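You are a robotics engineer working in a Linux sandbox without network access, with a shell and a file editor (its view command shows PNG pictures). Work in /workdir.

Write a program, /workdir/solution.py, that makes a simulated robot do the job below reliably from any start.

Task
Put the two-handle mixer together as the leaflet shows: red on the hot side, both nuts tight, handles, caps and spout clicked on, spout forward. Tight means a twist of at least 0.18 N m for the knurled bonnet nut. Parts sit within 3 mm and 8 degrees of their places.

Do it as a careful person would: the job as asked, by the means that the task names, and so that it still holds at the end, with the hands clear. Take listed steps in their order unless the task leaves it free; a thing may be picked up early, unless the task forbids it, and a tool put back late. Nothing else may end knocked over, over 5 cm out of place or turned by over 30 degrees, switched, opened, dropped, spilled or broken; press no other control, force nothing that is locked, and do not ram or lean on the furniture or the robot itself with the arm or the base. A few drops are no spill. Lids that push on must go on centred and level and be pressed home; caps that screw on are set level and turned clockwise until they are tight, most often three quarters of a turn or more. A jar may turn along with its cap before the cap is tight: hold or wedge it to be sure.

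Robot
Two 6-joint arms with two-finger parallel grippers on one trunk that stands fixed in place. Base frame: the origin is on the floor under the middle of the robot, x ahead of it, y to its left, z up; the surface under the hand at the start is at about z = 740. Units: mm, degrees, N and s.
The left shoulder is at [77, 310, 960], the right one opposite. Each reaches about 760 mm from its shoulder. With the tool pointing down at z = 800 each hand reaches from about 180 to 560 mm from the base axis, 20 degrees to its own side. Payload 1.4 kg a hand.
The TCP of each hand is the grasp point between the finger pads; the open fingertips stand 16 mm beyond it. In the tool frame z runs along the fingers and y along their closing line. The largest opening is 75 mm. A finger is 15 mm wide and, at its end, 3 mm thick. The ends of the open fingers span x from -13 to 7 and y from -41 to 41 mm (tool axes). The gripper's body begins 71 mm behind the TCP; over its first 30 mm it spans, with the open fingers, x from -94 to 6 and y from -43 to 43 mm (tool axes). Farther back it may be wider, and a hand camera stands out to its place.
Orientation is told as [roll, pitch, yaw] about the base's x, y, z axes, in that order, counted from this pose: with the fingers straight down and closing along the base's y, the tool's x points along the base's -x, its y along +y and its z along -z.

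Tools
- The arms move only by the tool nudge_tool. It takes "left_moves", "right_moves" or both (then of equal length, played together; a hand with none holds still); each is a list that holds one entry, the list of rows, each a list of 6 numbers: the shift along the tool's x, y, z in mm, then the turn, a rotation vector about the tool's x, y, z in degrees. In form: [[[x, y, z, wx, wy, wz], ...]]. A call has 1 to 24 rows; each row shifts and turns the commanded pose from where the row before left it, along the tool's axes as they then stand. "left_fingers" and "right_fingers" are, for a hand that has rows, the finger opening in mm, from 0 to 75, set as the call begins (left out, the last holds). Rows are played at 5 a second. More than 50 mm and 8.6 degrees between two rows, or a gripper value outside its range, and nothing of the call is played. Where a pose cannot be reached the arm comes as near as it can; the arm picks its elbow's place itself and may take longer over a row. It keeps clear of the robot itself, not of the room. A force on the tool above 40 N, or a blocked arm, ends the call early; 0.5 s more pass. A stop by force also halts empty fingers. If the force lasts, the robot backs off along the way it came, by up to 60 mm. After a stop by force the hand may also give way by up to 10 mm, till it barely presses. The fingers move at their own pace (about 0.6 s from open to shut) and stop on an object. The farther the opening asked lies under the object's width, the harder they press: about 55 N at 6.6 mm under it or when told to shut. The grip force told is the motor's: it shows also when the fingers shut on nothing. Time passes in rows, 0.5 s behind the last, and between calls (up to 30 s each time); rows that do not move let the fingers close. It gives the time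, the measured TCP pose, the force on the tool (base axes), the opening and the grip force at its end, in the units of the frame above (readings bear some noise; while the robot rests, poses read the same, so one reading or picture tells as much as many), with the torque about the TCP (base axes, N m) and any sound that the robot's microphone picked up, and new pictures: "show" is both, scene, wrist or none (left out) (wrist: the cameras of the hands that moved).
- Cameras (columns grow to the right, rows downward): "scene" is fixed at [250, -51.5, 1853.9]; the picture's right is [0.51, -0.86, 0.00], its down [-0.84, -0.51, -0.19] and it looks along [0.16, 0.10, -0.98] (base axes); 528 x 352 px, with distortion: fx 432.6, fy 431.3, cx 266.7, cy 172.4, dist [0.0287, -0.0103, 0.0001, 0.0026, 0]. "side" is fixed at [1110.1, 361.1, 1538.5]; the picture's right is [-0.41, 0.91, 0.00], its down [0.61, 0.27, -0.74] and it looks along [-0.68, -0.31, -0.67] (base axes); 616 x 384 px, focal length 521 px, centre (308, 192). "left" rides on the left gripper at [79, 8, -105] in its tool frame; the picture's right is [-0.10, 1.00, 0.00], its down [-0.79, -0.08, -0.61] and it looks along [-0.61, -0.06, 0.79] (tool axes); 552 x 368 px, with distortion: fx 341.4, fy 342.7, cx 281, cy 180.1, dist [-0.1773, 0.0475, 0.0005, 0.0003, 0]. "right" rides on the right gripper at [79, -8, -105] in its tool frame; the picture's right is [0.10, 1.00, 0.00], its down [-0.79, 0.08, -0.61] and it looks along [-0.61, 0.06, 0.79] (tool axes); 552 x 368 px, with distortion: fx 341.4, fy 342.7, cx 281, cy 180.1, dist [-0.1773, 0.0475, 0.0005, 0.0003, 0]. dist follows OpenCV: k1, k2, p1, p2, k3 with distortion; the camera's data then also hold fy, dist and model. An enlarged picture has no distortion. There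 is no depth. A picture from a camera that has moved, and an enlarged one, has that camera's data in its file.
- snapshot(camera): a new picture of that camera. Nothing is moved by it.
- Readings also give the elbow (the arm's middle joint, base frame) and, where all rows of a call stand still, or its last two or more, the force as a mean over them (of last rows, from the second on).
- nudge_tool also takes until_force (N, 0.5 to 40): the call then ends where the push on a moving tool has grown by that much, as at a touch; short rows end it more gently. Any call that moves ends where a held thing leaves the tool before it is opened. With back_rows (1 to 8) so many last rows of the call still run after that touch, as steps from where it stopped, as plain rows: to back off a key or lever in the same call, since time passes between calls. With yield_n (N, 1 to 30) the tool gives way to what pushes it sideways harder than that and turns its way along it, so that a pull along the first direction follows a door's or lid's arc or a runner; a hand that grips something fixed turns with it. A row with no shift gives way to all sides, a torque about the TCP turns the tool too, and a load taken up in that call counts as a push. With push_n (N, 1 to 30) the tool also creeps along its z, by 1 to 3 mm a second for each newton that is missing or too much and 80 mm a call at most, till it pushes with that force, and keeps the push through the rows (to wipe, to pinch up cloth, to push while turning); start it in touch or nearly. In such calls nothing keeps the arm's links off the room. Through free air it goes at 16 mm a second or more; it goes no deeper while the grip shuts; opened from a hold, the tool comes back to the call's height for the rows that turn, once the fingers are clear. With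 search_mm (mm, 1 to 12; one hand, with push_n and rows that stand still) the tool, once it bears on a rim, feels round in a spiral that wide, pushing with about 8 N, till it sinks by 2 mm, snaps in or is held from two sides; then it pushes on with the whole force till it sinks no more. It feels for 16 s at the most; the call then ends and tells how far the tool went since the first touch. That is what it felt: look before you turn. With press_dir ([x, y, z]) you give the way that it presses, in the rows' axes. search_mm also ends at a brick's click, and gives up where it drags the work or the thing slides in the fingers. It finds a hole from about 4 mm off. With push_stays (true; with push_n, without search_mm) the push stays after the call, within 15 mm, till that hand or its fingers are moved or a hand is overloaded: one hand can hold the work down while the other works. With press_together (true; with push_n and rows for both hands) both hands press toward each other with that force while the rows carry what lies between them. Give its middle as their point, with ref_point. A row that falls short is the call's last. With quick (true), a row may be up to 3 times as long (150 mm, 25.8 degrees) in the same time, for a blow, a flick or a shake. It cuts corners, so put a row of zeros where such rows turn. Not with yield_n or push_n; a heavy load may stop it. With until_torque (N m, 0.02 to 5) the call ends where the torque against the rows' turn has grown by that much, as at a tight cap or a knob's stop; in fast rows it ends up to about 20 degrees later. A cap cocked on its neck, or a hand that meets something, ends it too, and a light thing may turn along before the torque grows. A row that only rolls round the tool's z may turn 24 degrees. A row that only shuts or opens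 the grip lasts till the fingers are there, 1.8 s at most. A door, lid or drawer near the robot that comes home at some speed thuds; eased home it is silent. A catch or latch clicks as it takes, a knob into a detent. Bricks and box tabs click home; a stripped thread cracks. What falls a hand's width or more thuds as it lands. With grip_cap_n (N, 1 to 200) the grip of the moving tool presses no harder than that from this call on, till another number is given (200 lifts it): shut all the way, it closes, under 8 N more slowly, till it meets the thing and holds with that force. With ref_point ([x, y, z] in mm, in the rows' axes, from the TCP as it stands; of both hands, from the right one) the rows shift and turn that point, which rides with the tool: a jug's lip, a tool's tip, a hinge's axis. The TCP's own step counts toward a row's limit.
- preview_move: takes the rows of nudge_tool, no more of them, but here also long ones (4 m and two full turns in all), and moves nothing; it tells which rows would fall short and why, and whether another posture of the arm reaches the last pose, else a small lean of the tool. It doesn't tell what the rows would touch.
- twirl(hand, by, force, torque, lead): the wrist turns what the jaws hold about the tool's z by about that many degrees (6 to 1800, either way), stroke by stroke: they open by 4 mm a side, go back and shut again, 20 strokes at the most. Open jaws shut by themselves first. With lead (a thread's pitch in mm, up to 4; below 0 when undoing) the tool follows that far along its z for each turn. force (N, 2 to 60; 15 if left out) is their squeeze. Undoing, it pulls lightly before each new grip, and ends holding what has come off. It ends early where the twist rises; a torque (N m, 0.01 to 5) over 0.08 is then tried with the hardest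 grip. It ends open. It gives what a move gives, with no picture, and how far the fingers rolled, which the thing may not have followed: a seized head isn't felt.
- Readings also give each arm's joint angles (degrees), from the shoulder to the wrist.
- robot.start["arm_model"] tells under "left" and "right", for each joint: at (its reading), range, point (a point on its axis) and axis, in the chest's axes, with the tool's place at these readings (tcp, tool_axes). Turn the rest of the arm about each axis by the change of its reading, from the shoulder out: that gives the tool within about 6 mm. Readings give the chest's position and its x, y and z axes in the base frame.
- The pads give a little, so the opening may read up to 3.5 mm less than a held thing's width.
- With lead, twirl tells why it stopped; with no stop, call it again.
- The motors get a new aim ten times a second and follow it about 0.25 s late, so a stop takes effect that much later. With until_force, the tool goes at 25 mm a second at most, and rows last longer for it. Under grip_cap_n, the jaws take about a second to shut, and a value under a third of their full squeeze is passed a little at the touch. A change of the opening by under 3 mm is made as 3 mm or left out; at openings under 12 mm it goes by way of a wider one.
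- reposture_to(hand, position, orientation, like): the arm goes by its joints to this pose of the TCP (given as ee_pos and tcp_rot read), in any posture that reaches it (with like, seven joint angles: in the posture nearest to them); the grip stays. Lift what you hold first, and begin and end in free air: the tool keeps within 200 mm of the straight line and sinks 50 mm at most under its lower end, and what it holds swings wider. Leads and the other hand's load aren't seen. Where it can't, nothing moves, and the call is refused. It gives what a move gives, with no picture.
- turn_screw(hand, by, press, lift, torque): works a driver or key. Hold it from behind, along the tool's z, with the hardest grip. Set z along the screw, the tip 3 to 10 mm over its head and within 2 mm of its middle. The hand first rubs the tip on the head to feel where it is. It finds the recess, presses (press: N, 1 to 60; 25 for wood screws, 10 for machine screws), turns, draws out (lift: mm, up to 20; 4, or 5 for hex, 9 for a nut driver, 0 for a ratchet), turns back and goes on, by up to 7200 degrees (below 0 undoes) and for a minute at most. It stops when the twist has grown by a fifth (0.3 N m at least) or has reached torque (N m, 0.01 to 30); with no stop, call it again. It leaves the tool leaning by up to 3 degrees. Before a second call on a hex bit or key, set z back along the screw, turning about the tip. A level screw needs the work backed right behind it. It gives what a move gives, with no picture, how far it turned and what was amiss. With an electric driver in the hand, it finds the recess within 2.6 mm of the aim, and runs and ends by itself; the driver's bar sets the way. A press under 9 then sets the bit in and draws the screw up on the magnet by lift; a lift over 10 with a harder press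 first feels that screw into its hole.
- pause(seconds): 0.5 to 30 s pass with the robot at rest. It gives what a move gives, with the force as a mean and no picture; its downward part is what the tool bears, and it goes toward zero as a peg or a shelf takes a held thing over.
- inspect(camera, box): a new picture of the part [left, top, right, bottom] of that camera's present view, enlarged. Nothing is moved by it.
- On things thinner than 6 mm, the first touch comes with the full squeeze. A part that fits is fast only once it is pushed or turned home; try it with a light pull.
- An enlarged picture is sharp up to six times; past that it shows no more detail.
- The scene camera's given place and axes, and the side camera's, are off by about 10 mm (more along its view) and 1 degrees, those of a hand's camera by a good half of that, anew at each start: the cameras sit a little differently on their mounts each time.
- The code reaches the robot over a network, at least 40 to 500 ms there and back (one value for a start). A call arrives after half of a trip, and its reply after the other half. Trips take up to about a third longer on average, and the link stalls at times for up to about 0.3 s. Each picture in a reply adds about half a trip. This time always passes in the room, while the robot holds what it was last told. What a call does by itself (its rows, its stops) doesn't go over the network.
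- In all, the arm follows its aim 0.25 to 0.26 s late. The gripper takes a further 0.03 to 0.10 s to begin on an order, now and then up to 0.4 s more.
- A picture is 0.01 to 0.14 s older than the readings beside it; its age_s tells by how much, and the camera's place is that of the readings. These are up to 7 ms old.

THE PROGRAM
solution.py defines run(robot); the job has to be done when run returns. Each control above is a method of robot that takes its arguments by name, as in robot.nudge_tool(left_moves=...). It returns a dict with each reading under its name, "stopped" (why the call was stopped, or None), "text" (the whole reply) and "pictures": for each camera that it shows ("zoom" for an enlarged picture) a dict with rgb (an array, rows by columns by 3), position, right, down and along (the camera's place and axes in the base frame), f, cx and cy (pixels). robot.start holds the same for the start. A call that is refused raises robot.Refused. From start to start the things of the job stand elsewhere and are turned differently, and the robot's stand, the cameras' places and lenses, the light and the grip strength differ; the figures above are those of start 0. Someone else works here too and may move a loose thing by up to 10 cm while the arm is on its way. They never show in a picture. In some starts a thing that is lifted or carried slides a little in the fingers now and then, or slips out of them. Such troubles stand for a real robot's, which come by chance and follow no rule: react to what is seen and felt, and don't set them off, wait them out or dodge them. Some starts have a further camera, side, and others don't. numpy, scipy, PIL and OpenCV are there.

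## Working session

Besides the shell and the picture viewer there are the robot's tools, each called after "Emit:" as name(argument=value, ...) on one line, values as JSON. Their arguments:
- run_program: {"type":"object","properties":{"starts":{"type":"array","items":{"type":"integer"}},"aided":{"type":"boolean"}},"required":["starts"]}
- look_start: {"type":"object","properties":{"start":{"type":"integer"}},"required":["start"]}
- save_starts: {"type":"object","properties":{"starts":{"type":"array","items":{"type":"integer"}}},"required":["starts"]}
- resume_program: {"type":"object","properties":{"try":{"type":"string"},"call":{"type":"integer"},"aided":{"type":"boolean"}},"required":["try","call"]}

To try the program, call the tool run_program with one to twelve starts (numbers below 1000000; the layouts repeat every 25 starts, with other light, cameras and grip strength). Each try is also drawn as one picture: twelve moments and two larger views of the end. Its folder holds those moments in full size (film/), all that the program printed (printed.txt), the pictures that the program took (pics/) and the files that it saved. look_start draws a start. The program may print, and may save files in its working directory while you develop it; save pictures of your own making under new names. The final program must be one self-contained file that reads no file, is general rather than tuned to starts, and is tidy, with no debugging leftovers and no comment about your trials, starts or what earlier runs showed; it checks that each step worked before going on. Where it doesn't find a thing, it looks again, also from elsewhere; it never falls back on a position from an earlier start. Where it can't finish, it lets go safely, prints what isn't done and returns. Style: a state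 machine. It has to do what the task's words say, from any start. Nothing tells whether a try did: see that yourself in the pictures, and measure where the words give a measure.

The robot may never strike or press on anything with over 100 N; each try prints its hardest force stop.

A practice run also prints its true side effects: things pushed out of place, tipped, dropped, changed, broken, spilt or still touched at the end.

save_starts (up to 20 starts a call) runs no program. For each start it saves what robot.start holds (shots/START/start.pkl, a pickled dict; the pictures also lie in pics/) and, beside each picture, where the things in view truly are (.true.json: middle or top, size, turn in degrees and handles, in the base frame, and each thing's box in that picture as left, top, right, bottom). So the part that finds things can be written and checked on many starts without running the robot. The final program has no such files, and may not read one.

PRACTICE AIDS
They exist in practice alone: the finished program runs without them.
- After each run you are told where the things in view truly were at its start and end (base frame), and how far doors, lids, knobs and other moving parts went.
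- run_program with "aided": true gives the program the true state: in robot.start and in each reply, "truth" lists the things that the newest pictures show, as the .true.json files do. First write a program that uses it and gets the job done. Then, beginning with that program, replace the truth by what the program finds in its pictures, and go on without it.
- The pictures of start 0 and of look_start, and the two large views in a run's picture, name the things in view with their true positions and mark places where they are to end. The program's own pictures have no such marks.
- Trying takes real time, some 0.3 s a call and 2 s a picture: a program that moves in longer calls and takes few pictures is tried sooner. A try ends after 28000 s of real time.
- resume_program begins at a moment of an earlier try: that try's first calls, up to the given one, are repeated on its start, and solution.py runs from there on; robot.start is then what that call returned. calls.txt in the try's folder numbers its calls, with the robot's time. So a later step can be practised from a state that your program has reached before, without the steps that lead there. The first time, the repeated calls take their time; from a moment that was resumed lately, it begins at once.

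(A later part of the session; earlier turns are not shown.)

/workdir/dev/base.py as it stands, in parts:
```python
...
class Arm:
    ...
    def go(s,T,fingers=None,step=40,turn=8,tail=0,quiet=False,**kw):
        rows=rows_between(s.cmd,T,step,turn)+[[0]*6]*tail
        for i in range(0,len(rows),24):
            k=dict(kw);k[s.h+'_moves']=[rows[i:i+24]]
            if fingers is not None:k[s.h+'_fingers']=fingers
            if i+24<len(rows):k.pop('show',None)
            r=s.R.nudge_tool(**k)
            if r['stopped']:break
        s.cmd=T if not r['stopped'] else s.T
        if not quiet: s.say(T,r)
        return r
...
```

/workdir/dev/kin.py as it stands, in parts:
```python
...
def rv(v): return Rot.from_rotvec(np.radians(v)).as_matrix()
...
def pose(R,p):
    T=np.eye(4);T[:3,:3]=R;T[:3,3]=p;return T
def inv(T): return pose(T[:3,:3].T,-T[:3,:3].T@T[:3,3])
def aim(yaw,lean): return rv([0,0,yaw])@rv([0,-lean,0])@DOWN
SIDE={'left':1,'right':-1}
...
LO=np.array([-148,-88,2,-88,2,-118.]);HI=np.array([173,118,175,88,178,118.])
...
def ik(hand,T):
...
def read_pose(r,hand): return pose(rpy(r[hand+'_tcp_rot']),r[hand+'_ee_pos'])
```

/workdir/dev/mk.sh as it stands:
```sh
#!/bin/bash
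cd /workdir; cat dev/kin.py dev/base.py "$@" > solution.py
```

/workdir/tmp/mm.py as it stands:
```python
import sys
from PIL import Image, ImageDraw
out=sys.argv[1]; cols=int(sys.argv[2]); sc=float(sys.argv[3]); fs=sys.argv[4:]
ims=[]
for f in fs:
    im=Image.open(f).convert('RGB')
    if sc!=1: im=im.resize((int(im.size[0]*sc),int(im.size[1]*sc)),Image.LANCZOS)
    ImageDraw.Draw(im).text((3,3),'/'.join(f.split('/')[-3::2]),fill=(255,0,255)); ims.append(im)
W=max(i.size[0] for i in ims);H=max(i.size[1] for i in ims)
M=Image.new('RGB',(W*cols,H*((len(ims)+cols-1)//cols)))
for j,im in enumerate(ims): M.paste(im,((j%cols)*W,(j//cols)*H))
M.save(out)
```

View /workdir/tmp/a.png

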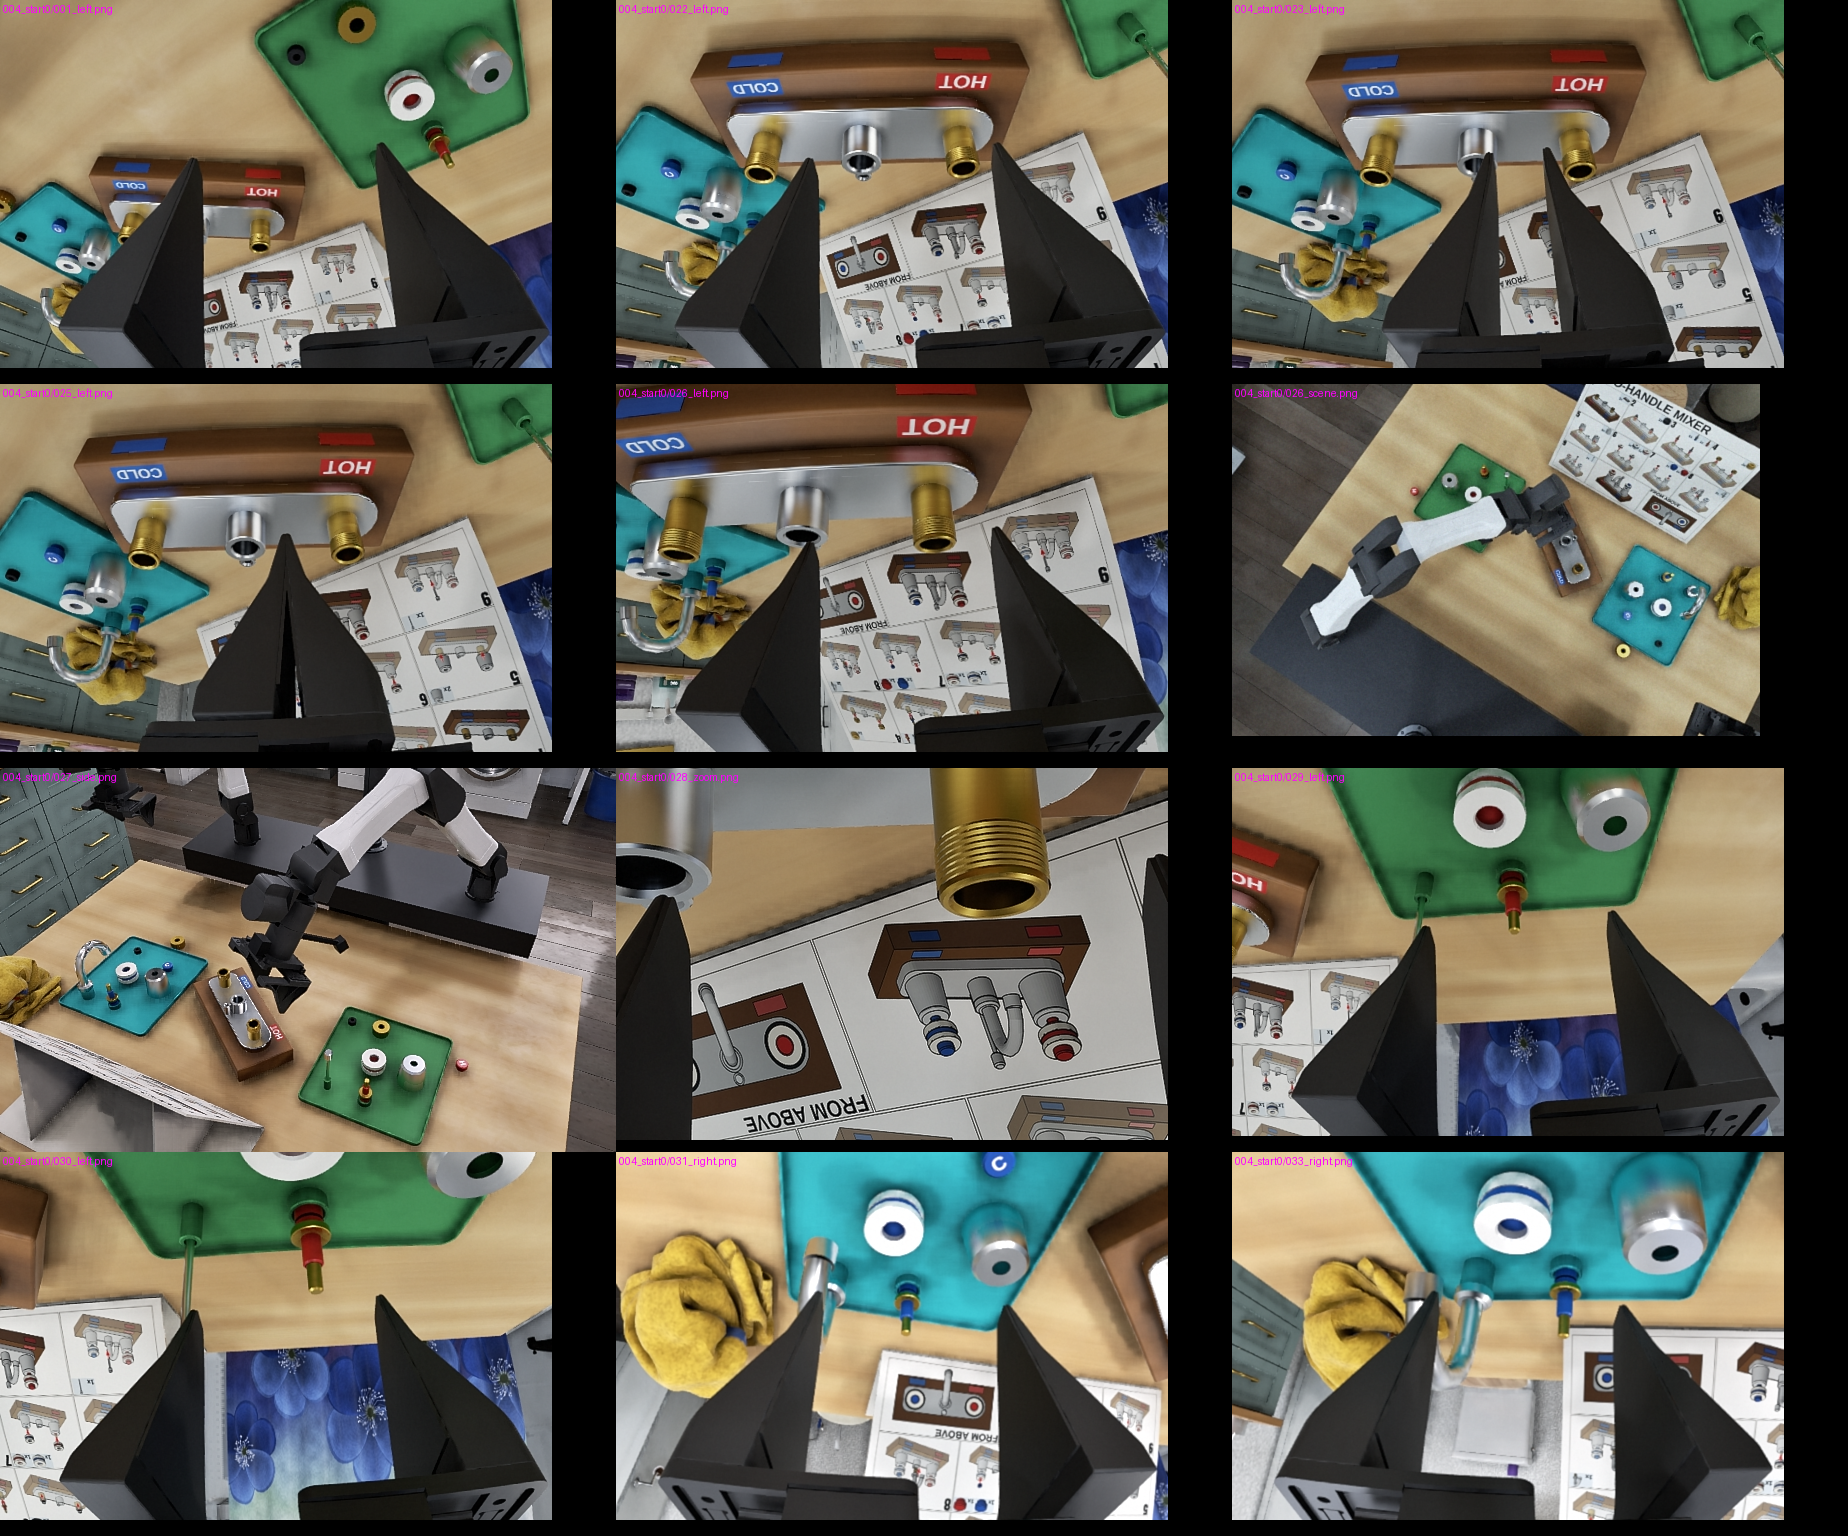

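```bash
cd /workdir; cat > dev/e2.py <<'E'
def main(R):
    rng=np.random.default_rng(1)
    body=[t for t in R.start['truth'] if t['name']=='faucet body'][0]
    c=np.array(body['centre'])
    for h in ['left','right']:
        A=Arm(R,h);home=A.cmd.copy();s=SIDE[h]
        n=0
        poses=[]
        while len(poses)<24:
            yaw=-s*25+rng.uniform(-55,55);lean=rng.uniform(0,45);roll=rng.uniform(-8,8)
            Rm=aim(yaw,lean)@rv([roll,0,0])
            d=rng.uniform(60,220)
            view=Rm@np.array([-.61,0,.79])
            p=c+[0,0,0]+rng.uniform(-30,30,3)*[1,1,0]-view*d-Rm@np.array([-.79,0,-.61])*(-(d+131)*0.22)
            if p[2]<875 or p[0]>580 or (Rm@[79,0,-105]+p)[2]<900: continue
            q,m=ik(h,pose(Rm,p))
            if q is None or m<6 or (q<LO+5).any() or (q>HI-5).any(): continue
            poses.append((yaw,pose(Rm,p)))
        poses.sort(key=lambda x:x[0])
        for _,T in poses:
            A.go(T,tail=2,show='wrist')
        A.go(home)
    for g in [75,50,30,10,0]:
        R.nudge_tool(left_moves=[[[0]*6]*4],right_moves=[[[0]*6]*4],left_fingers=g,right_fingers=g,show='wrist')
E
dev/mk.sh dev/e2.py
```

```text
(no output)
```

Emit:
run_program(starts=[0,12], aided=true)

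```text
start 0: the program ran to its end; ended at 99 s after 55 calls; force stops 0; side effects: none; picture: runs/005_start0/film.png
truly, at the start (base frame, mm): faucet body middle [537.0, -52.0, 783.0], turned -128.0 degrees; rubber seat middle [442.0, 146.0, 749.0], turned -10.0 degrees; hot cartridge middle [600.0, 230.0, 775.0], turned -90.0 degrees; cover bell middle [525.0, 290.0, 768.0], turned -90.0 degrees; rubber seat middle [445.0, -380.0, 749.0], turned -90.0 degrees; cold cartridge middle [600.0, -315.0, 775.0], turned -90.0 degrees; cover bell middle [525.0, -260.0, 768.0], turned -90.0 degrees; drain lift rod middle [600.0, 160.0, 794.0], turned -90.0 degrees; knurled bonnet nut middle [441.0, 205.0, 752.0], turned 18.0 degrees; red banded handle middle [529.0, 220.0, 759.0], turned 28.0 degrees; hot index cap middle [459.0, 366.0, 748.0], turned 37.0 degrees; knurled bonnet nut middle [383.0, -313.0, 748.0], turned 151.0 degrees; blue banded handle middle [525.0, -340.0, 759.0], turned -90.0 degrees; cold index cap middle [465.0, -280.0, 752.0], turned 140.0 degrees; faucet spout middle [564.0, -385.0, 801.0], turned -90.0 degrees; faucet fittings tray middle [525.0, -320.0, 754.0], turned -90.0 degrees
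truly, at the end (base frame, mm): faucet body middle [537.0, -52.0, 783.0], turned -128.0 degrees; rubber seat middle [442.0, 146.0, 749.0], turned -10.0 degrees; hot cartridge middle [600.0, 230.0, 775.0], turned -90.0 degrees; cover bell middle [525.0, 290.0, 768.0], turned -90.0 degrees; rubber seat middle [445.0, -380.0, 749.0], turned -90.0 degrees; cold cartridge middle [600.0, -315.0, 775.0], turned -90.0 degrees; cover bell middle [525.0, -260.0, 768.0], turned -90.0 degrees; drain lift rod middle [600.0, 160.0, 794.0], turned -90.0 degrees; knurled bonnet nut middle [441.0, 205.0, 752.0], turned 18.0 degrees; red banded handle middle [529.0, 220.0, 759.0], turned 28.0 degrees; hot index cap middle [459.0, 366.0, 748.0], turned 37.0 degrees; knurled bonnet nut middle [383.0, -313.0, 748.0], turned 151.0 degrees; blue banded handle middle [525.0, -340.0, 759.0], turned -90.0 degrees; cold index cap middle [465.0, -280.0, 752.0], turned 140.0 degrees; faucet spout middle [564.0, -385.0, 801.0], turned -90.0 degrees; faucet fittings tray middle [525.0, -320.0, 754.0], turned -90.0 degrees
53 -1.43] [-0.18  0.7  -0.09] F [2.6, 1.9, 0.3] M [0.03, 0.06, 0.0] gap 75.1 0.0  
33 r t 60.3 p [499.7 -91.4 912.6] e [0.62 2.08 2.18] [-0.27 -0.33 -0.11] F [-4.4, -1.5, -2.2] M [0.0, -0.04, 0.01] gap 75.1 0.0  
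34 r t 62.2 p [422.  -44.3 877. ] e [-1.79  0.57 -4.66] [-0.25  0.64  0.09] F [1.3, 2.6, 0.1] M [-0.01, 0.02, 0.0] gap 75.1 0.1  
35 r t 63.8 p [416.9 -31.9 936.9] e [-1.08 -2.21  1.03] [-0.38  0.04  0.09] F [-3.1, -1.5, -2.0] M [-0.02, 0.02, 0.05] gap 75.1 0.0  
36 r t 65.4 p [385.6 -94.9 945.1] e [ 0.09 -2.23 -1.48] [-0.34  0.35 -0.17] F [1.8, 0.2, -0.3] M [-0.01, 0.0, -0.01] gap 75.1 0.0  
37 r t 67.1 p [459.7 -90.4 888. ] e [-3.37 -0.48 -0.06] [ 0.    0.22 -0.35] F [-2.7, -0.9, 0.1] M [-0.06, 0.01, -0.08] gap 75.1 0.2  
38 r t 68.7 p [ 490.9 -111.2  896.5] e [-1.64 -1.25 -0.21] [-0.08 -0.22 -0.36] F [-4.6, -0.2, -1.4] M [-0.03, -0.04, -0.04] gap 75.1 0.0  
39 r t 70.3 p [ 440.8 -138.9  919.6] e [-1.66 -1.61 -0.37] [-0.36  0.61 -0.36] F [2.2, 0.8, 2.0] M [-0.04, -0.01, -0.05] gap 75.1 0.0  
40 r t 71.8 p [495.6 -89.7 917.5] e [-0.58 -2.57  2.62] [ 0.18 -0.32 -0.15] F [7.9, 1.8, 1.8] M [-0.01, 0.03, 0.05] gap 75.1 0.1  
41 r t 73.6 p [ 468.  -163.2  889.3] e [ 1.08 -1.63 -1.74] [-0.16  0.57 -0.23] F [2.2, 0.3, -0.2] M [-0.02, -0.01, -0.02] gap 75.1 0.0  
42 r t 74.9 p [ 451.6 -190.4  889.3] e [2.28 0.3  0.73] [-0.11  0.49 -0.3 ] F [3.2, 0.9, -0.1] M [-0.03, 0.02, -0.04] gap 75.1 0.1  
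43 r t 76.5 p [ 473.5 -139.8  889.4] e [-1.64 -0.91  0.88] [ 0.32 -0.34 -0.19] F [-2.4, -0.4, -0.9] M [0.0, -0.03, 0.04] gap 75.1 0.1  
44 r t 78.1 p [ 474.  -197.   916.2] e [-0.79 -2.04 -0.05] [-0.12  0.27 -0.25] F [-2.1, 0.2, -0.8] M [-0.02, -0.01, -0.02] gap 75.1 0.1  
45 r t 79.8 p [ 488.4 -120.5  902.3] e [ 0.7  -1.93  3.78] [ 0.23 -0.16  0.12] F [-3.4, -2.1, -1.7] M [0.05, -0.01, 0.0] gap 75.1 0.1  
46 r t 81.8 p [ 455.1 -169.   879.1] e [ 2.16 -1.3   0.  ] [-0.27  0.52 -0.13] F [3.6, 0.5, 0.1] M [0.0, 0.03, -0.04] gap 75.1 0.1  
47 r t 84.0 p [ 490.8 -101.9  917.3] e [ 0.63 -1.92  2.75] [ 0.37 -0.19  0.1 ] F [-2.3, -0.5, -0.8] M [0.05, -0.04, 0.04] gap 75.1 0.1  
48 r t 85.5 p [ 489.9 -138.9  948.1] e [-1.06 -0.72 -3.28] [-0.52  0.35 -0.5 ] F [-1.6, 0.2, -1.1] M [-0.02, -0.03, 0.0] gap 75.1 0.1  
49 r t 87.1 p [ 500.  -119.2  899.9] e [ 0.76 -1.15 -3.22] [-0.1   0.66 -0.1 ] F [3.1, 1.0, 0.2] M [0.02, 0.04, 0.04] gap 75.1 0.1  
50 r t 90.3 p [ 251.6 -475.   973.8] e [-0.8  0.5 -0.4] [ 0.  -0.1  0. ] F [-1.9, 2.8, -1.8] M [-0.02, -0.05, -0.07] gap 75.1 0.0

start 12: the program ran to its end; ended at 91 s after 55 calls; force stops 0; side effects: none; picture: runs/005_start12/film.png
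truly, at the start (base frame, mm): faucet body middle [508.0, 3.0, 783.0], turned -87.0 degrees; rubber seat middle [423.0, 202.0, 749.0], turned 59.0 degrees; hot cartridge middle [600.0, 280.0, 775.0], turned -90.0 degrees; cover bell middle [525.0, 340.0, 768.0], turned -90.0 degrees; rubber seat middle [448.0, -320.0, 749.0], turned -92.0 degrees; cold cartridge middle [605.0, -260.0, 775.0], turned -92.0 degrees; cover bell middle [532.0, -202.0, 768.0], turned -92.0 degrees; drain lift rod middle [600.0, 210.0, 794.0], turned -90.0 degrees; knurled bonnet nut middle [429.0, 268.0, 752.0], turned -148.0 degrees; red banded handle middle [501.0, 224.0, 759.0], turned 103.0 degrees; hot index cap middle [326.0, 297.0, 748.0], turned 36.0 degrees; knurled bonnet nut middle [432.0, -257.0, 752.0], turned 108.0 degrees; blue banded handle middle [529.0, -282.0, 759.0], turned -92.0 degrees; cold index cap middle [396.0, -170.0, 748.0], turned -179.0 degrees; faucet spout middle [566.0, -329.0, 801.0], turned -92.0 degrees; faucet tray middle [525.0, 280.0, 754.0], turned -90.0 degrees
truly, at the end (base frame, mm): faucet body middle [508.0, 3.0, 783.0], turned -87.0 degrees; rubber seat middle [423.0, 202.0, 749.0], turned 59.0 degrees; hot cartridge middle [600.0, 280.0, 775.0], turned -90.0 degrees; cover bell middle [525.0, 340.0, 768.0], turned -90.0 degrees; rubber seat middle [448.0, -320.0, 749.0], turned -92.0 degrees; cold cartridge middle [605.0, -260.0, 775.0], turned -92.0 degrees; cover bell middle [532.0, -202.0, 768.0], turned -92.0 degrees; drain lift rod middle [600.0, 210.0, 794.0], turned -90.0 degrees; knurled bonnet nut middle [429.0, 268.0, 752.0], turned -148.0 degrees; red banded handle middle [501.0, 224.0, 759.0], turned 103.0 degrees;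 hot index cap middle [326.0, 297.0, 748.0], turned 36.0 degrees; knurled bonnet nut middle [432.0, -257.0, 752.0], turned 108.0 degrees; blue banded handle middle [529.0, -282.0, 759.0], turned -92.0 degrees; cold index cap middle [396.0, -170.0, 748.0], turned -179.0 degrees; faucet spout middle [566.0, -329.0, 801.0], turned -92.0 degrees; faucet fittings tray middle [530.0, -262.0, 754.0], turned -92.0 degrees
 54.7 p [395.8  10.2 888.8] e [  6.82 -15.11 -47.07] [  2.14 -12.1   -0.2 ] F [0.2, -1.0, 0.2] M [0.02, -0.04, -0.04] gap 75.1 0.1  
34 r t 56.3 p [457.7 -35.6 843.1] e [ 17.12 -11.29 -34.23] [  2.15 -12.23  -0.34] F [-2.3, -1.7, 1.1] M [0.02, -0.01, -0.02] gap 75.1 0.0  
35 r t 58.0 p [360.4 -52.3 889.5] e [  3.89 -14.63 -57.08] [  2.03 -11.45  -0.01] F [2.5, 1.6, 0.1] M [0.01, -0.01, 0.03] gap 75.1 0.0  
36 r t 59.5 p [447.8 -48.1 851. ] e [ 13.73 -13.18 -37.06] [  1.93 -11.89  -0.15] F [-1.5, -0.2, 0.0] M [0.03, -0.01, -0.06] gap 75.1 0.0  
37 r t 61.0 p [449.6 -29.4 847. ] e [ 15.64 -14.06 -34.74] [  2.07 -11.97  -0.47] F [-1.7, -1.3, 0.6] M [0.04, -0.05, -0.04] gap 75.1 0.1  
38 r t 62.4 p [474.8 -68.1 862.2] e [ 11.26 -13.15 -34.51] [  1.78 -11.67  -0.33] F [-4.7, -2.3, -0.7] M [0.0, -0.11, -0.16] gap 75.1 0.0  
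39 r t 63.8 p [420.1 -95.2 872. ] e [  6.64 -12.91 -47.97] [  1.62 -11.37  -0.5 ] F [1.7, 1.5, 0.0] M [-0.04, 0.01, -0.05] gap 75.1 0.0  
40 r t 65.2 p [397.5 -94.2 887.1] e [  3.21 -15.36 -52.28] [  1.67 -11.58  -0.53] F [0.9, 0.5, -0.9] M [0.02, 0.0, -0.01] gap 75.1 0.0  
41 r t 66.6 p [465.  -84.3 893.1] e [  3.62 -14.58 -34.59] [  2.3  -11.71  -0.4 ] F [-9.1, -4.5, -0.8] M [0.07, -0.07, -0.03] gap 75.1 0.0  
42 r t 68.0 p [426.6 -91.8 885.3] e [  4.94 -15.02 -47.02] [  1.58 -11.51  -0.44] F [2.6, 0.8, -0.3] M [-0.03, -0.03, -0.02] gap 75.1 0.0  
43 r t 69.6 p [ 415.1 -118.4  860.1] e [ 10.26 -11.55 -49.38] [  1.59 -11.64  -0.27] F [1.9, 1.3, 0.0] M [-0.02, 0.04, -0.03] gap 75.1 0.2  
44 r t 71.0 p [460.  -95.5 852.7] e [ 13.86 -11.61 -35.82] [  2.08 -12.07  -0.4 ] F [-2.8, -0.8, -0.6] M [0.03, -0.05, 0.0] gap 75.1 0.1  
45 r t 72.8 p [468.9 -77.4 865.5] e [ 10.2  -13.83 -33.02] [  2.26 -11.77  -0.38] F [-0.1, -0.3, 0.1] M [0.03, 0.03, 0.0] gap 75.1 0.1  
46 r t 74.6 p [ 439.7 -123.7  834.4] e [ 15.76 -11.   -44.7 ] [  1.84 -11.44  -0.14] F [1.7, 2.1, -1.2] M [0.02, 0.0, 0.03] gap 75.1 0.1  
47 r t 76.4 p [478.9 -77.5 872.3] e [  8.66 -14.45 -30.82] [  2.24 -11.86  -0.57] F [3.1, -0.1, 0.4] M [0.03, 0.07, 0.05] gap 75.1 0.1  
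48 r t 78.0 p [498.3 -98.8 856.8] e [ 12.49 -12.27 -28.56] [  2.02 -12.09  -0.36] F [-2.0, -0.2, 0.7] M [0.01, -0.03, -0.01] gap 75.1 0.0  
49 r t 79.6 p [503.  -77.4 893.1] e [  5.49 -14.92 -25.03] [  2.26 -11.82   0.05] F [-3.2, -1.6, -0.9] M [0.02, -0.01, 0.02] gap 75.1 0.1  
50 r t 82.6 p [ 267.2 -474.3  884. ] e [  0.3 -15.1 -88.5] [  1.58 -11.7   -0.14] F [-3.7, 4.5, -1.8] M [-0.07, -0.03, -0.06] gap 75.1 0.0
```

```bash
cd /workdir; ls runs
```

```text
003_start0
004_start0
005_start0
005_start12
```

```bash
cd /workdir; sed -n 22,30p runs/005_start12/printed.txt | cut -c1-170; python3 -c "
import pickle
L=pickle.load(open('runs/005_start12/log.pkl','rb'))
for n,kw,d,t in L[25:29]: print(n,len(kw.get('right_moves',[[]])[0]),[l for l in d['text'].split('\n') if not l.startswith(('left','chest'))], [k for k in d])
"
```

```text
22 l t 36.7 p [403.6  12.5 886.4] e [ 1.36 -1.66 -1.18] [0.35 0.23 0.15] F [0.9, -2.3, 1.0] M [0.02, -0.02, 0.04] gap 75.1 0.2  
23 l t 38.1 p [352.9 -15.3 889.6] e [-0.72 -0.39  1.38] [ 0.08 -0.28 -0.42] F [-1.5, 2.2, -0.1] M [-0.01, 0.01, -0.03] gap 75.1 0.2  
24 l t 39.5 p [398.6 -44.3 898.4] e [-0.14  0.14  1.96] [ 0.43 -0.08 -0.33] F [-2.1, 3.5, -1.1] M [0.05, -0.01, -0.04] gap 75.1 0.1  
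25 l t 41.5 p [ 292.   166.8 1028.4] e [ 1.4  2.  -2.1] [ 0.5 -0.2  0.1] F [4.1, -3.3, 3.1] M [-0.01, -0.11, 0.07] gap 75.1 0.0  
26 r t 45.1 p [403.9   2.1 949. ] e [0.7  0.74 2.04] [ 0.64 -0.17  0.13] F [-0.3, -1.2, -0.4] M [0.0, 0.02, 0.03] gap 75.1 0.0  
27 r t 46.7 p [423.5  -8.8 899.1] e [ 1.37 -0.45 -3.14] [-0.11  0.44 -0.54] F [2.6, 1.8, 0.6] M [0.03, 0.02, -0.02] gap 75.1 0.0  
28 r t 48.1 p [462.4 -28.3 888.5] e [ 2.25 -0.8   3.26] [-0.03 -0.43 -0.26] F [-0.4, 0.5, 0.2] M [0.0, -0.01, -0.02] gap 75.1 0.2  
29 r t 49.7 p [374.6   1.1 899.9] e [ 0.07 -2.14 -3.73] [-0.29  0.54  0.1 ] F [3.0, 2.5, 0.5] M [-0.02, 0.08, 0.08] gap 75.1 0.2  
30 r t 51.1 p [416.7 -33.7 877.8] e [ 1.92 -0.32  2.41] [ 0.32 -0.55 -0.31] F [-0.9, 0.4, 1.4] M [-0.01, -0.04, -0.04] gap 75.1 0.1  
nudge_tool 0 ['clock: 41.5', 'right_ee_pos: [266.9, -459.2, 972.5]', 'right_tcp_rot: [-0.8, 0.2, 0.1]', 'right_contact_force: [-0.4, -0.4, -0.1]', 'right_wrist_torque: [-0.01, -0.01, 0.01]', 'right_finger_gap: 75.1', 'right_gripper_force: 0.0', 'right_joint angles: [-31.9, 5.2, 0.0, 100.9, 73.7, 90.8, -32.0]', 'right_elbow: [96.9, -322.9, 1223.1]'] ['stopped', 'text', 'clock', 'left_ee_pos', 'left_tcp_rot', 'left_contact_force', 'left_wrist_torque', 'left_finger_gap', 'left_gripper_force', 'left_joint angles', 'left_elbow', 'right_ee_pos', 'right_tcp_rot', 'right_contact_force', 'right_wrist_torque', 'right_finger_gap', 'right_gripper_force', 'right_joint angles', 'right_elbow', "left joints allow a turn about the tool's z of", 'chest position', 'chest axes', 'truth', 'pictures']
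nudge_tool 15 ['clock: 45.1', 'right_ee_pos: [403.9, 2.1, 949.0]', 'right_tcp_rot: [4.6, -14.0, -20.8]', 'right_contact_force: [-0.3, -1.2, -0.4]', 'right_mean force: [-2.76, -2.96, -1.47]', 'right_wrist_torque: [0.0, 0.02, 0.03]', 'right_finger_gap: 75.1', 'right_gripper_force: 0.0', 'right_joint angles: [40.2, 37.8, 0.0, 60.3, 70.9, 99.9, 59.5]', 'right_elbow: [198.9, -183.1, 1167.9]', "right joints allow a turn about the tool's z of: [50.0, -90.0]"] ['stopped', 'text', 'clock', 'left_ee_pos', 'left_tcp_rot', 'left_contact_force', 'left_mean force', 'left_wrist_torque', 'left_finger_gap', 'left_gripper_force', 'left_joint angles', 'left_elbow', 'right_ee_pos', 'right_tcp_rot', 'right_contact_force', 'right_mean force', 'right_wrist_torque', 'right_finger_gap', 'right_gripper_force', 'right_joint angles', 'right_elbow', "right joints allow a turn about the tool's z of", 'chest position', 'chest axes', 'truth', 'pictures']
nudge_tool 5 ['clock: 46.7', 'right_ee_pos: [423.5, -8.8, 899.1]', 'right_tcp_rot: [-0.5, -21.8, -3.7]', 'right_contact_force: [2.6, 1.8, 0.6]', 'right_mean force: [6.17, 4.81, 1.22]', 'right_wrist_torque: [0.03, 0.02, -0.02]', 'right_finger_gap: 75.1', 'right_gripper_force: 0.0', 'right_joint angles: [40.6, 37.6, 0.0, 72.6, 54.2, 105.4, 42.3]', 'right_elbow: [197.1, -182.2, 1169.0]', "right joints allow a turn about the tool's z of: [70.0, -80.0]"] ['stopped', 'text', 'clock', 'left_ee_pos', 'left_tcp_rot', 'left_contact_force', 'left_mean force', 'left_wrist_torque', 'left_finger_gap', 'left_gripper_force', 'left_joint angles', 'left_elbow', 'right_ee_pos', 'right_tcp_rot', 'right_contact_force', 'right_mean force', 'right_wrist_torque', 'right_finger_gap', 'right_gripper_force', 'right_joint angles', 'right_elbow', "right joints allow a turn about the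 tool's z of", 'chest position', 'chest axes', 'truth', 'pictures']
nudge_tool 4 ['clock: 48.1', 'right_ee_pos: [462.4, -28.3, 888.5]', 'right_tcp_rot: [1.5, -24.8, 5.2]', 'right_contact_force: [-0.4, 0.5, 0.2]', 'right_mean force: [-0.66, -0.04, 1.14]', 'right_wrist_torque: [0.0, -0.01, -0.02]', 'right_finger_gap: 75.1', 'right_gripper_force: 0.2', 'right_joint angles: [35.3, 37.5, 0.0, 76.1, 43.9, 100.8, 27.6]', 'right_elbow: [207.0, -195.1, 1169.0]', "right joints allow a turn about the tool's z of: [90.0, -150.0]"] ['stopped', 'text', 'clock', 'left_ee_pos', 'left_tcp_rot', 'left_contact_force', 'left_mean force', 'left_wrist_torque', 'left_finger_gap', 'left_gripper_force', 'left_joint angles', 'left_elbow', 'right_ee_pos', 'right_tcp_rot', 'right_contact_force', 'right_mean force', 'right_wrist_torque', 'right_finger_gap', 'right_gripper_force', 'right_joint angles', 'right_elbow', "right joints allow a turn about the tool's z of", 'chest position', 'chest axes', 'truth', 'pictures']
```

```bash
cd /workdir; sed -n 30,33p runs/005_start12/printed.txt | cut -c1-170; python3 -c "
import pickle
L=pickle.load(open('runs/005_start12/log.pkl','rb'))
for n,kw,d,t in L[31:34]: print(n,len(kw.get('right_moves',[[]])[0]),d['stopped'],[l for l in d['text'].split('\n') if not l.startswith(('left','chest'))])
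"
```

```text
30 r t 51.1 p [416.7 -33.7 877.8] e [ 1.92 -0.32  2.41] [ 0.32 -0.55 -0.31] F [-0.9, 0.4, 1.4] M [-0.01, -0.04, -0.04] gap 75.1 0.1  
31 r t 52.5 p [397.   -7.9 873. ] e [ 0.33 -1.33 -2.43] [0.06 0.64 0.  ] F [1.7, 1.4, 0.4] M [-0.01, 0.04, 0.02] gap 75.1 0.1  
32 r t 53.9 p [395.    8.1 882.5] e [ 0.21 -2.03  0.84] [0.17 0.11 0.24] F [-1.3, -2.6, 0.2] M [0.05, 0.03, 0.07] gap 75.1 0.1  
33 r t 54.7 p [395.8  10.2 888.8] e [  6.82 -15.11 -47.07] [  2.14 -12.1   -0.2 ] F [0.2, -1.0, 0.2] M [0.02, -0.04, -0.04] gap 75.1 0.1  
nudge_tool 4 None ['clock: 52.5', 'right_ee_pos: [397.0, -7.9, 873.0]', 'right_tcp_rot: [4.9, -39.1, 9.8]', 'right_contact_force: [1.7, 1.4, 0.4]', 'right_mean force: [3.32, 3.51, -0.39]', 'right_wrist_torque: [-0.01, 0.04, 0.02]', 'right_finger_gap: 75.1', 'right_gripper_force: 0.1', 'right_joint angles: [44.6, 20.5, 0.0, 111.2, 12.1, 106.8, 27.6]', 'right_elbow: [139.9, -221.0, 1207.0]', "right joints allow a turn about the tool's z of: [90.0, -150.0]"]
nudge_tool 4 None ['clock: 53.9', 'right_ee_pos: [395.0, 8.1, 882.5]', 'right_tcp_rot: [-6.4, -38.9, 10.6]', 'right_contact_force: [-1.3, -2.6, 0.2]', 'right_mean force: [-3.24, -5.84, -0.74]', 'right_wrist_torque: [0.05, 0.03, 0.07]', 'right_finger_gap: 75.1', 'right_gripper_force: 0.1', 'right_joint angles: [50.0, 26.9, 0.0, 98.0, 27.1, 118.8, 34.3]', 'right_elbow: [149.9, -193.0, 1195.1]', "right joints allow a turn about the tool's z of: [80.0, 0.0]"]
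nudge_tool 4 None ['clock: 54.7', 'right_ee_pos: [395.8, 10.2, 888.8]', 'right_tcp_rot: [-6.6, -37.6, 10.4]', 'right_contact_force: [0.2, -1.0, 0.2]', 'right_wrist_torque: [0.02, -0.04, -0.04]', 'right_finger_gap: 75.1', 'right_gripper_force: 0.1', 'right_joint angles: [49.8, 27.7, 0.0, 94.9, 30.8, 118.3, 34.9]', 'right_elbow: [152.0, -191.1, 1194.1]', 'right hand out of reach, approached as far as the arm can: row 1 (row 1: the arm would meet the other arm; short by 21.0 mm and 5.0 degrees)', "right joints allow a turn about the tool's z of: [80.0, 0.0]"]
```

```bash
cd /workdir; python3 tmp/mm.py tmp/a.png 4 0.8 $(ls runs/005_start0/pics/*_left.png | sed -n '2,25p' | awk 'NR%3==0') $(ls runs/005_start12/pics/*_left.png | sed -n '2,25p' | awk 'NR%3==0')
cat > dev/e3.py <<'E'
def zoom(R,h,P,half):
    T=read_pose(R.last,h)
    c=R.start['pictures'][h];T0=read_pose(R.start,h)
    C=T@inv(T0)@pose(np.c_[c['right'],c['down'],c['along']],c['position'])
    x=(inv(C)@np.r_[P,1])[:3];u=x[:2]/x[2];u=u*(1-.177*u@u);u=u*c['f']+[c['cx'],c['cy']]
    w=half*c['f']/x[2];b=np.array([u[0]-w*1.5,u[1]-w,u[0]+w*1.5,u[1]+w])
    b=np.clip(b,0,[552,368,552,368])
    R.tag=None
    return R.inspect(camera=h,box=[int(v) for v in b])
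def main(R):
    tr=R.start['truth']
    def find(n,s=0): return np.array([t for t in tr if t['name']==n and t['centre'][1]*s>=0][0]['centre'])
    A=Arm(R,'left');B=Arm(R,'right')
    def look(A,P,yaw,lean,d,half,up=.25):
        Rm=aim(yaw,lean);view=Rm@(np.array([-.61,0,.79])+up*np.array([.79,0,.61]));view/=np.linalg.norm(view)
        p=P-view*d-Rm@[79,8*SIDE[A.h],-105]
        A.go(pose(Rm,p),tail=2,show='wrist');zoom(R,A.h,P,half)
    b=find('faucet body');ax=np.array([np.cos(np.radians(-128)),np.sin(np.radians(-128)),0])
    look(A,b+[0,0,25],-38,15,230,60)
    zoom(R,'left',b+[0,0,25]-75*ax,35)
    look(A,b+[0,0,25],-70,45,220,45,.35)
    look(A,b+[0,0,15]-100*ax,-38,40,200,45,.35)
    look(A,find('hot cartridge'),0,45,230,50,.4)
    look(A,find('drain lift rod'),-10,50,260,70,.3)
    look(A,find('cover bell',1),0,40,230,45,.4)
    look(A,find('red banded handle'),0,35,220,35,.4)
    look(A,find('red banded handle'),0,0,220,35,.3)
    look(A,find('knurled bonnet nut',1),0,30,190,30,.4)
    look(A,find('rubber seat',1),0,30,190,25,.4)
    look(A,find('hot index cap'),0,40,190,25,.35)
    look(B,find('faucet spout'),0,30,260,80,.3)
    look(B,find('faucet spout'),-50,40,260,80,.3)
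E
dev/mk.sh dev/e3.py
```

```text
(no output)
```

View /workdir/tmp/a.png

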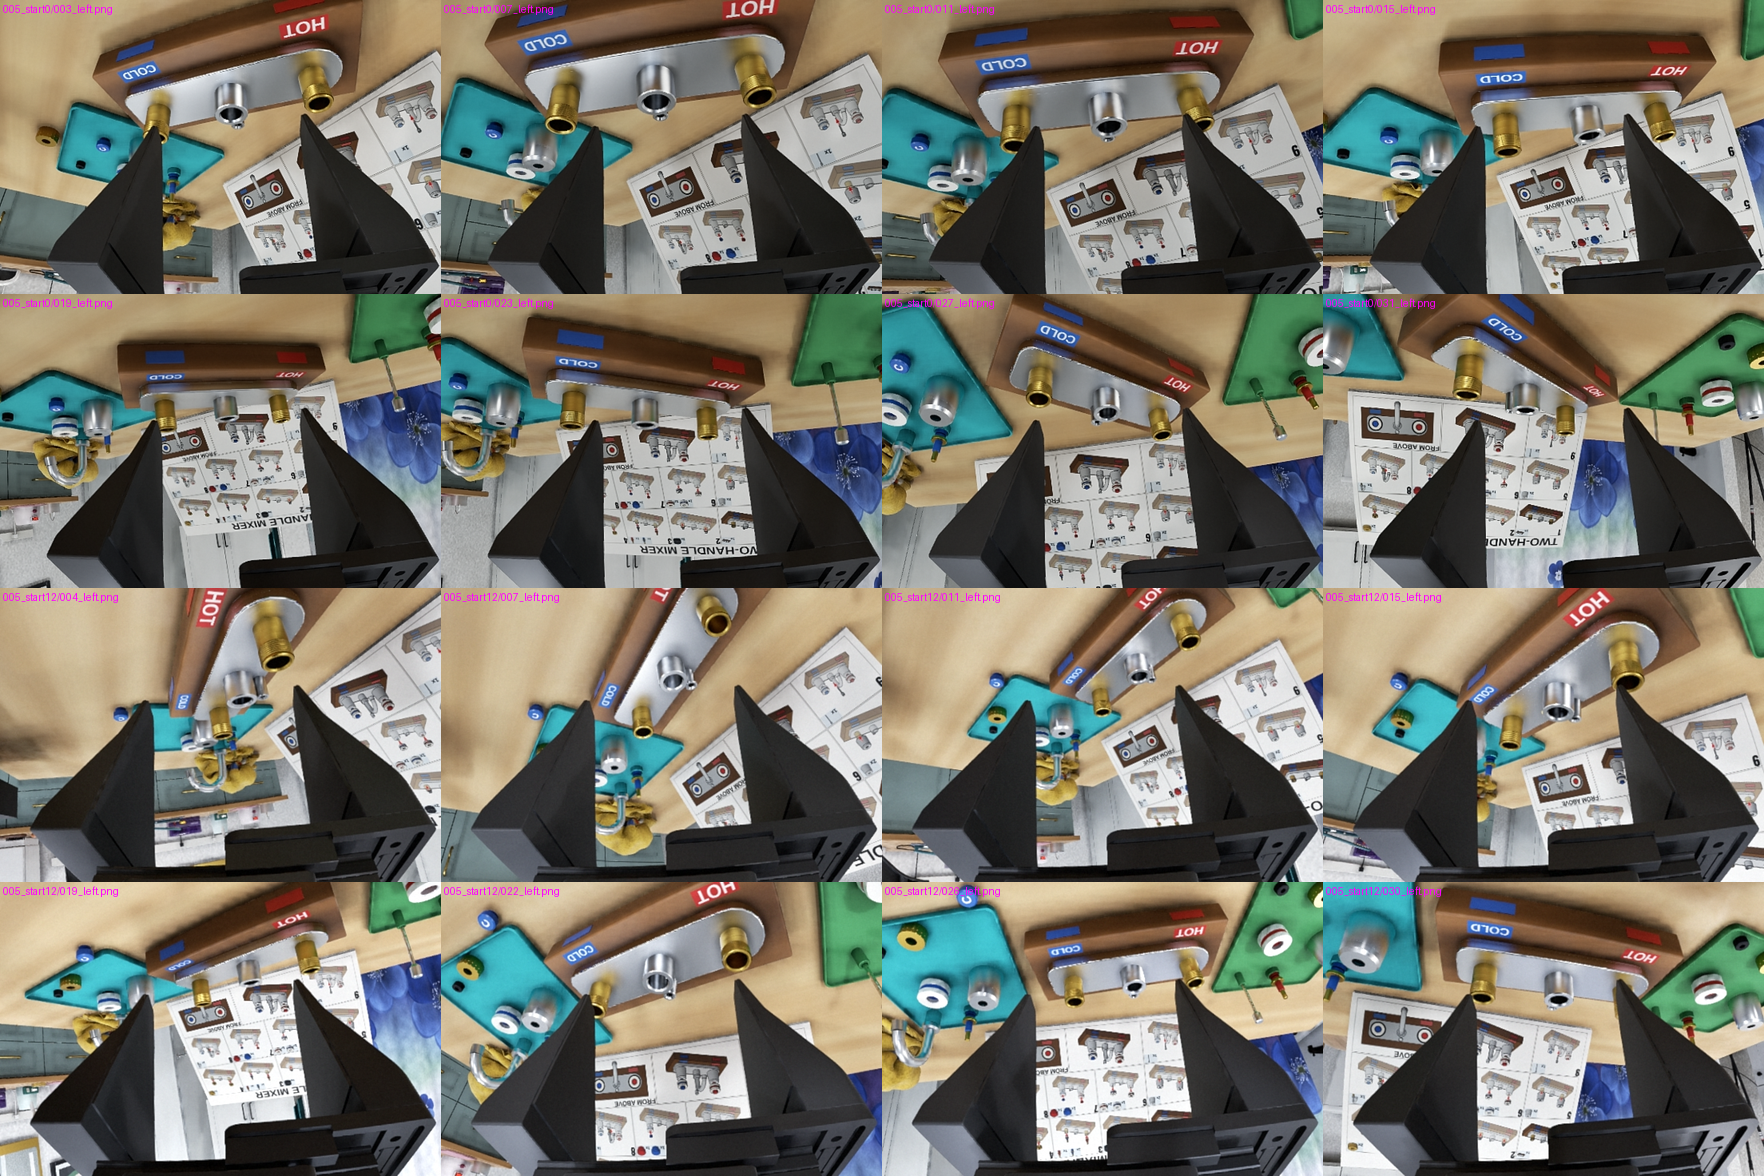

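Emit:
run_program(starts=[0], aided=true)

```text
start 0: the program ran to its end; ended at 32 s after 27 calls; force stops 0; side effects: none; picture: runs/006_start0/film.png
truly, at the start (base frame, mm): faucet body middle [537.0, -52.0, 783.0], turned -128.0 degrees; rubber seat middle [442.0, 146.0, 749.0], turned -10.0 degrees; hot cartridge middle [600.0, 230.0, 775.0], turned -90.0 degrees; cover bell middle [525.0, 290.0, 768.0], turned -90.0 degrees; rubber seat middle [445.0, -380.0, 749.0], turned -90.0 degrees; cold cartridge middle [600.0, -315.0, 775.0], turned -90.0 degrees; cover bell middle [525.0, -260.0, 768.0], turned -90.0 degrees; drain lift rod middle [600.0, 160.0, 794.0], turned -90.0 degrees; knurled bonnet nut middle [441.0, 205.0, 752.0], turned 18.0 degrees; red banded handle middle [529.0, 220.0, 759.0], turned 28.0 degrees; hot index cap middle [459.0, 366.0, 748.0], turned 37.0 degrees; knurled bonnet nut middle [383.0, -313.0, 748.0], turned 151.0 degrees; blue banded handle middle [525.0, -340.0, 759.0], turned -90.0 degrees; cold index cap middle [465.0, -280.0, 752.0], turned 140.0 degrees; faucet spout middle [564.0, -385.0, 801.0], turned -90.0 degrees; faucet fittings tray middle [525.0, -320.0, 754.0], turned -90.0 degrees
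truly, at the end (base frame, mm): faucet body middle [537.0, -52.0, 783.0], turned -128.0 degrees; rubber seat middle [442.0, 146.0, 749.0], turned -10.0 degrees; hot cartridge middle [600.0, 230.0, 775.0], turned -90.0 degrees; cover bell middle [525.0, 290.0, 768.0], turned -90.0 degrees; rubber seat middle [445.0, -380.0, 749.0], turned -90.0 degrees; cold cartridge middle [600.0, -315.0, 775.0], turned -90.0 degrees; cover bell middle [525.0, -260.0, 768.0], turned -90.0 degrees; drain lift rod middle [600.0, 160.0, 794.0], turned -90.0 degrees; knurled bonnet nut middle [441.0, 205.0, 752.0], turned 18.0 degrees; red banded handle middle [529.0, 220.0, 759.0], turned 28.0 degrees; hot index cap middle [459.0, 366.0, 748.0], turned 37.0 degrees; knurled bonnet nut middle [383.0, -313.0, 748.0], turned 151.0 degrees; blue banded handle middle [525.0, -340.0, 759.0], turned -90.0 degrees; cold index cap middle [465.0, -280.0, 752.0], turned 140.0 degrees; faucet spout middle [564.0, -385.0, 801.0], turned -90.0 degrees; faucet fittings tray middle [525.0, -320.0, 754.0], turned -90.0 degrees
1 l t 3.4 p [483.2   9.2 918. ] e [-17.26  42.8   11.32] [-0.35  0.5   3.75] F [-4.0, 2.8, -0.1] M [-0.09, -0.11, 0.02] gap 75.1 0.1  
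4 l t 6.3 p [486.4  47.5 902. ] e [-20.31  39.67  13.82] [0.15 0.44 3.45] F [4.5, -1.9, 0.9] M [0.0, -0.01, 0.05] gap 75.1 0.2  
6 l t 8.7 p [532.   91.2 884.3] e [-28.3   44.66  11.11] [0.1  0.92 2.62] F [-2.7, 1.1, -0.7] M [0.02, -0.03, -0.02] gap 75.1 0.0  
8 l t 11.1 p [494.2 265.9 874.4] e [-34.99  43.9    5.83] [0.61 1.41 3.03] F [1.6, 0.2, -1.0] M [0.02, 0.04, 0.0] gap 75.1 0.1  
10 l t 12.9 p [454.  214.8 879.7] e [-31.77  42.78   7.92] [0.28 1.48 3.68] F [1.5, -0.6, 0.1] M [0.01, 0.03, 0.07] gap 75.1 0.0  
12 l t 15.1 p [420.1 321.3 876.2] e [-42.52  39.3    8.82] [0.5  1.61 3.44] F [1.7, 0.2, -1.9] M [0.01, 0.02, 0.02] gap 75.1 0.1  
14 l t 16.9 p [446.9 254.3 868.1] e [-36.38  42.3   10.97] [0.23 0.71 3.27] F [-2.3, -0.1, -0.2] M [-0.01, -0.06, -0.03] gap 75.1 0.0  
16 l t 19.4 p [493.7 254.3 871.2] e [-35.55  42.3   11.78] [0.58 0.82 3.2 ] F [-5.4, 0.8, 0.1] M [-0.01, -0.02, 0.0] gap 75.1 0.1  
18 l t 21.6 p [390.6 234.4 847.2] e [-34.94  37.4   14.34] [0.23 1.51 2.95] F [6.2, -1.1, -1.6] M [-0.01, -0.05, -0.01] gap 75.1 0.0  
20 l t 23.4 p [393.1 177.3 843.3] e [-33.44  39.3   13.44] [0.06 1.1  3.05] F [-1.1, 2.4, -0.4] M [-0.02, -0.05, -0.03] gap 75.1 0.0  
22 l t 26.0 p [379.1 395.4 831.5] e [-46.11  37.4   13.55] [0.35 1.31 3.42] F [-0.3, -1.1, 1.3] M [-0.02, 0.03, 0.04] gap 75.1 0.0  
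24 r t 28.8 p [ 479.4 -379.1  912.1] e [-3.53 -2.1  -1.18] [ 0.17  0.2  -0.2 ] F [-2.5, 0.5, -1.0] M [-0.01, 0.03, 0.02] gap 75.1 0.1  
26 r t 31.6 p [ 504.8 -304.3  898. ] e [-1.48 -0.54  0.5 ] [ 0.06 -0.54  0.39] F [-2.0, -1.5, -0.5] M [0.03, -0.02, 0.01] gap 75.1 0.1
```

```bash
cd /workdir; python3 - <<'E'
s=open('dev/base.py').read()
s=s.replace("            if r['stopped']:break\n        s.cmd=T if not r['stopped'] else s.T","            bad=r['stopped'] or 'out of reach' in r['text']\n            if bad:break\n        s.cmd=T if not bad else s.T\n        if 'out of reach' in r['text']: print([l for l in r['text'].split('\\n') if 'reach' in l])")
open('dev/base.py','w').write(s)
s=open('dev/e3.py').read()
s=s.replace("-38,15,230,60","-38,22,250,60")
open('dev/e3.py','w').write(s)
E
dev/mk.sh dev/e3.py
```

```text
(no output)
```

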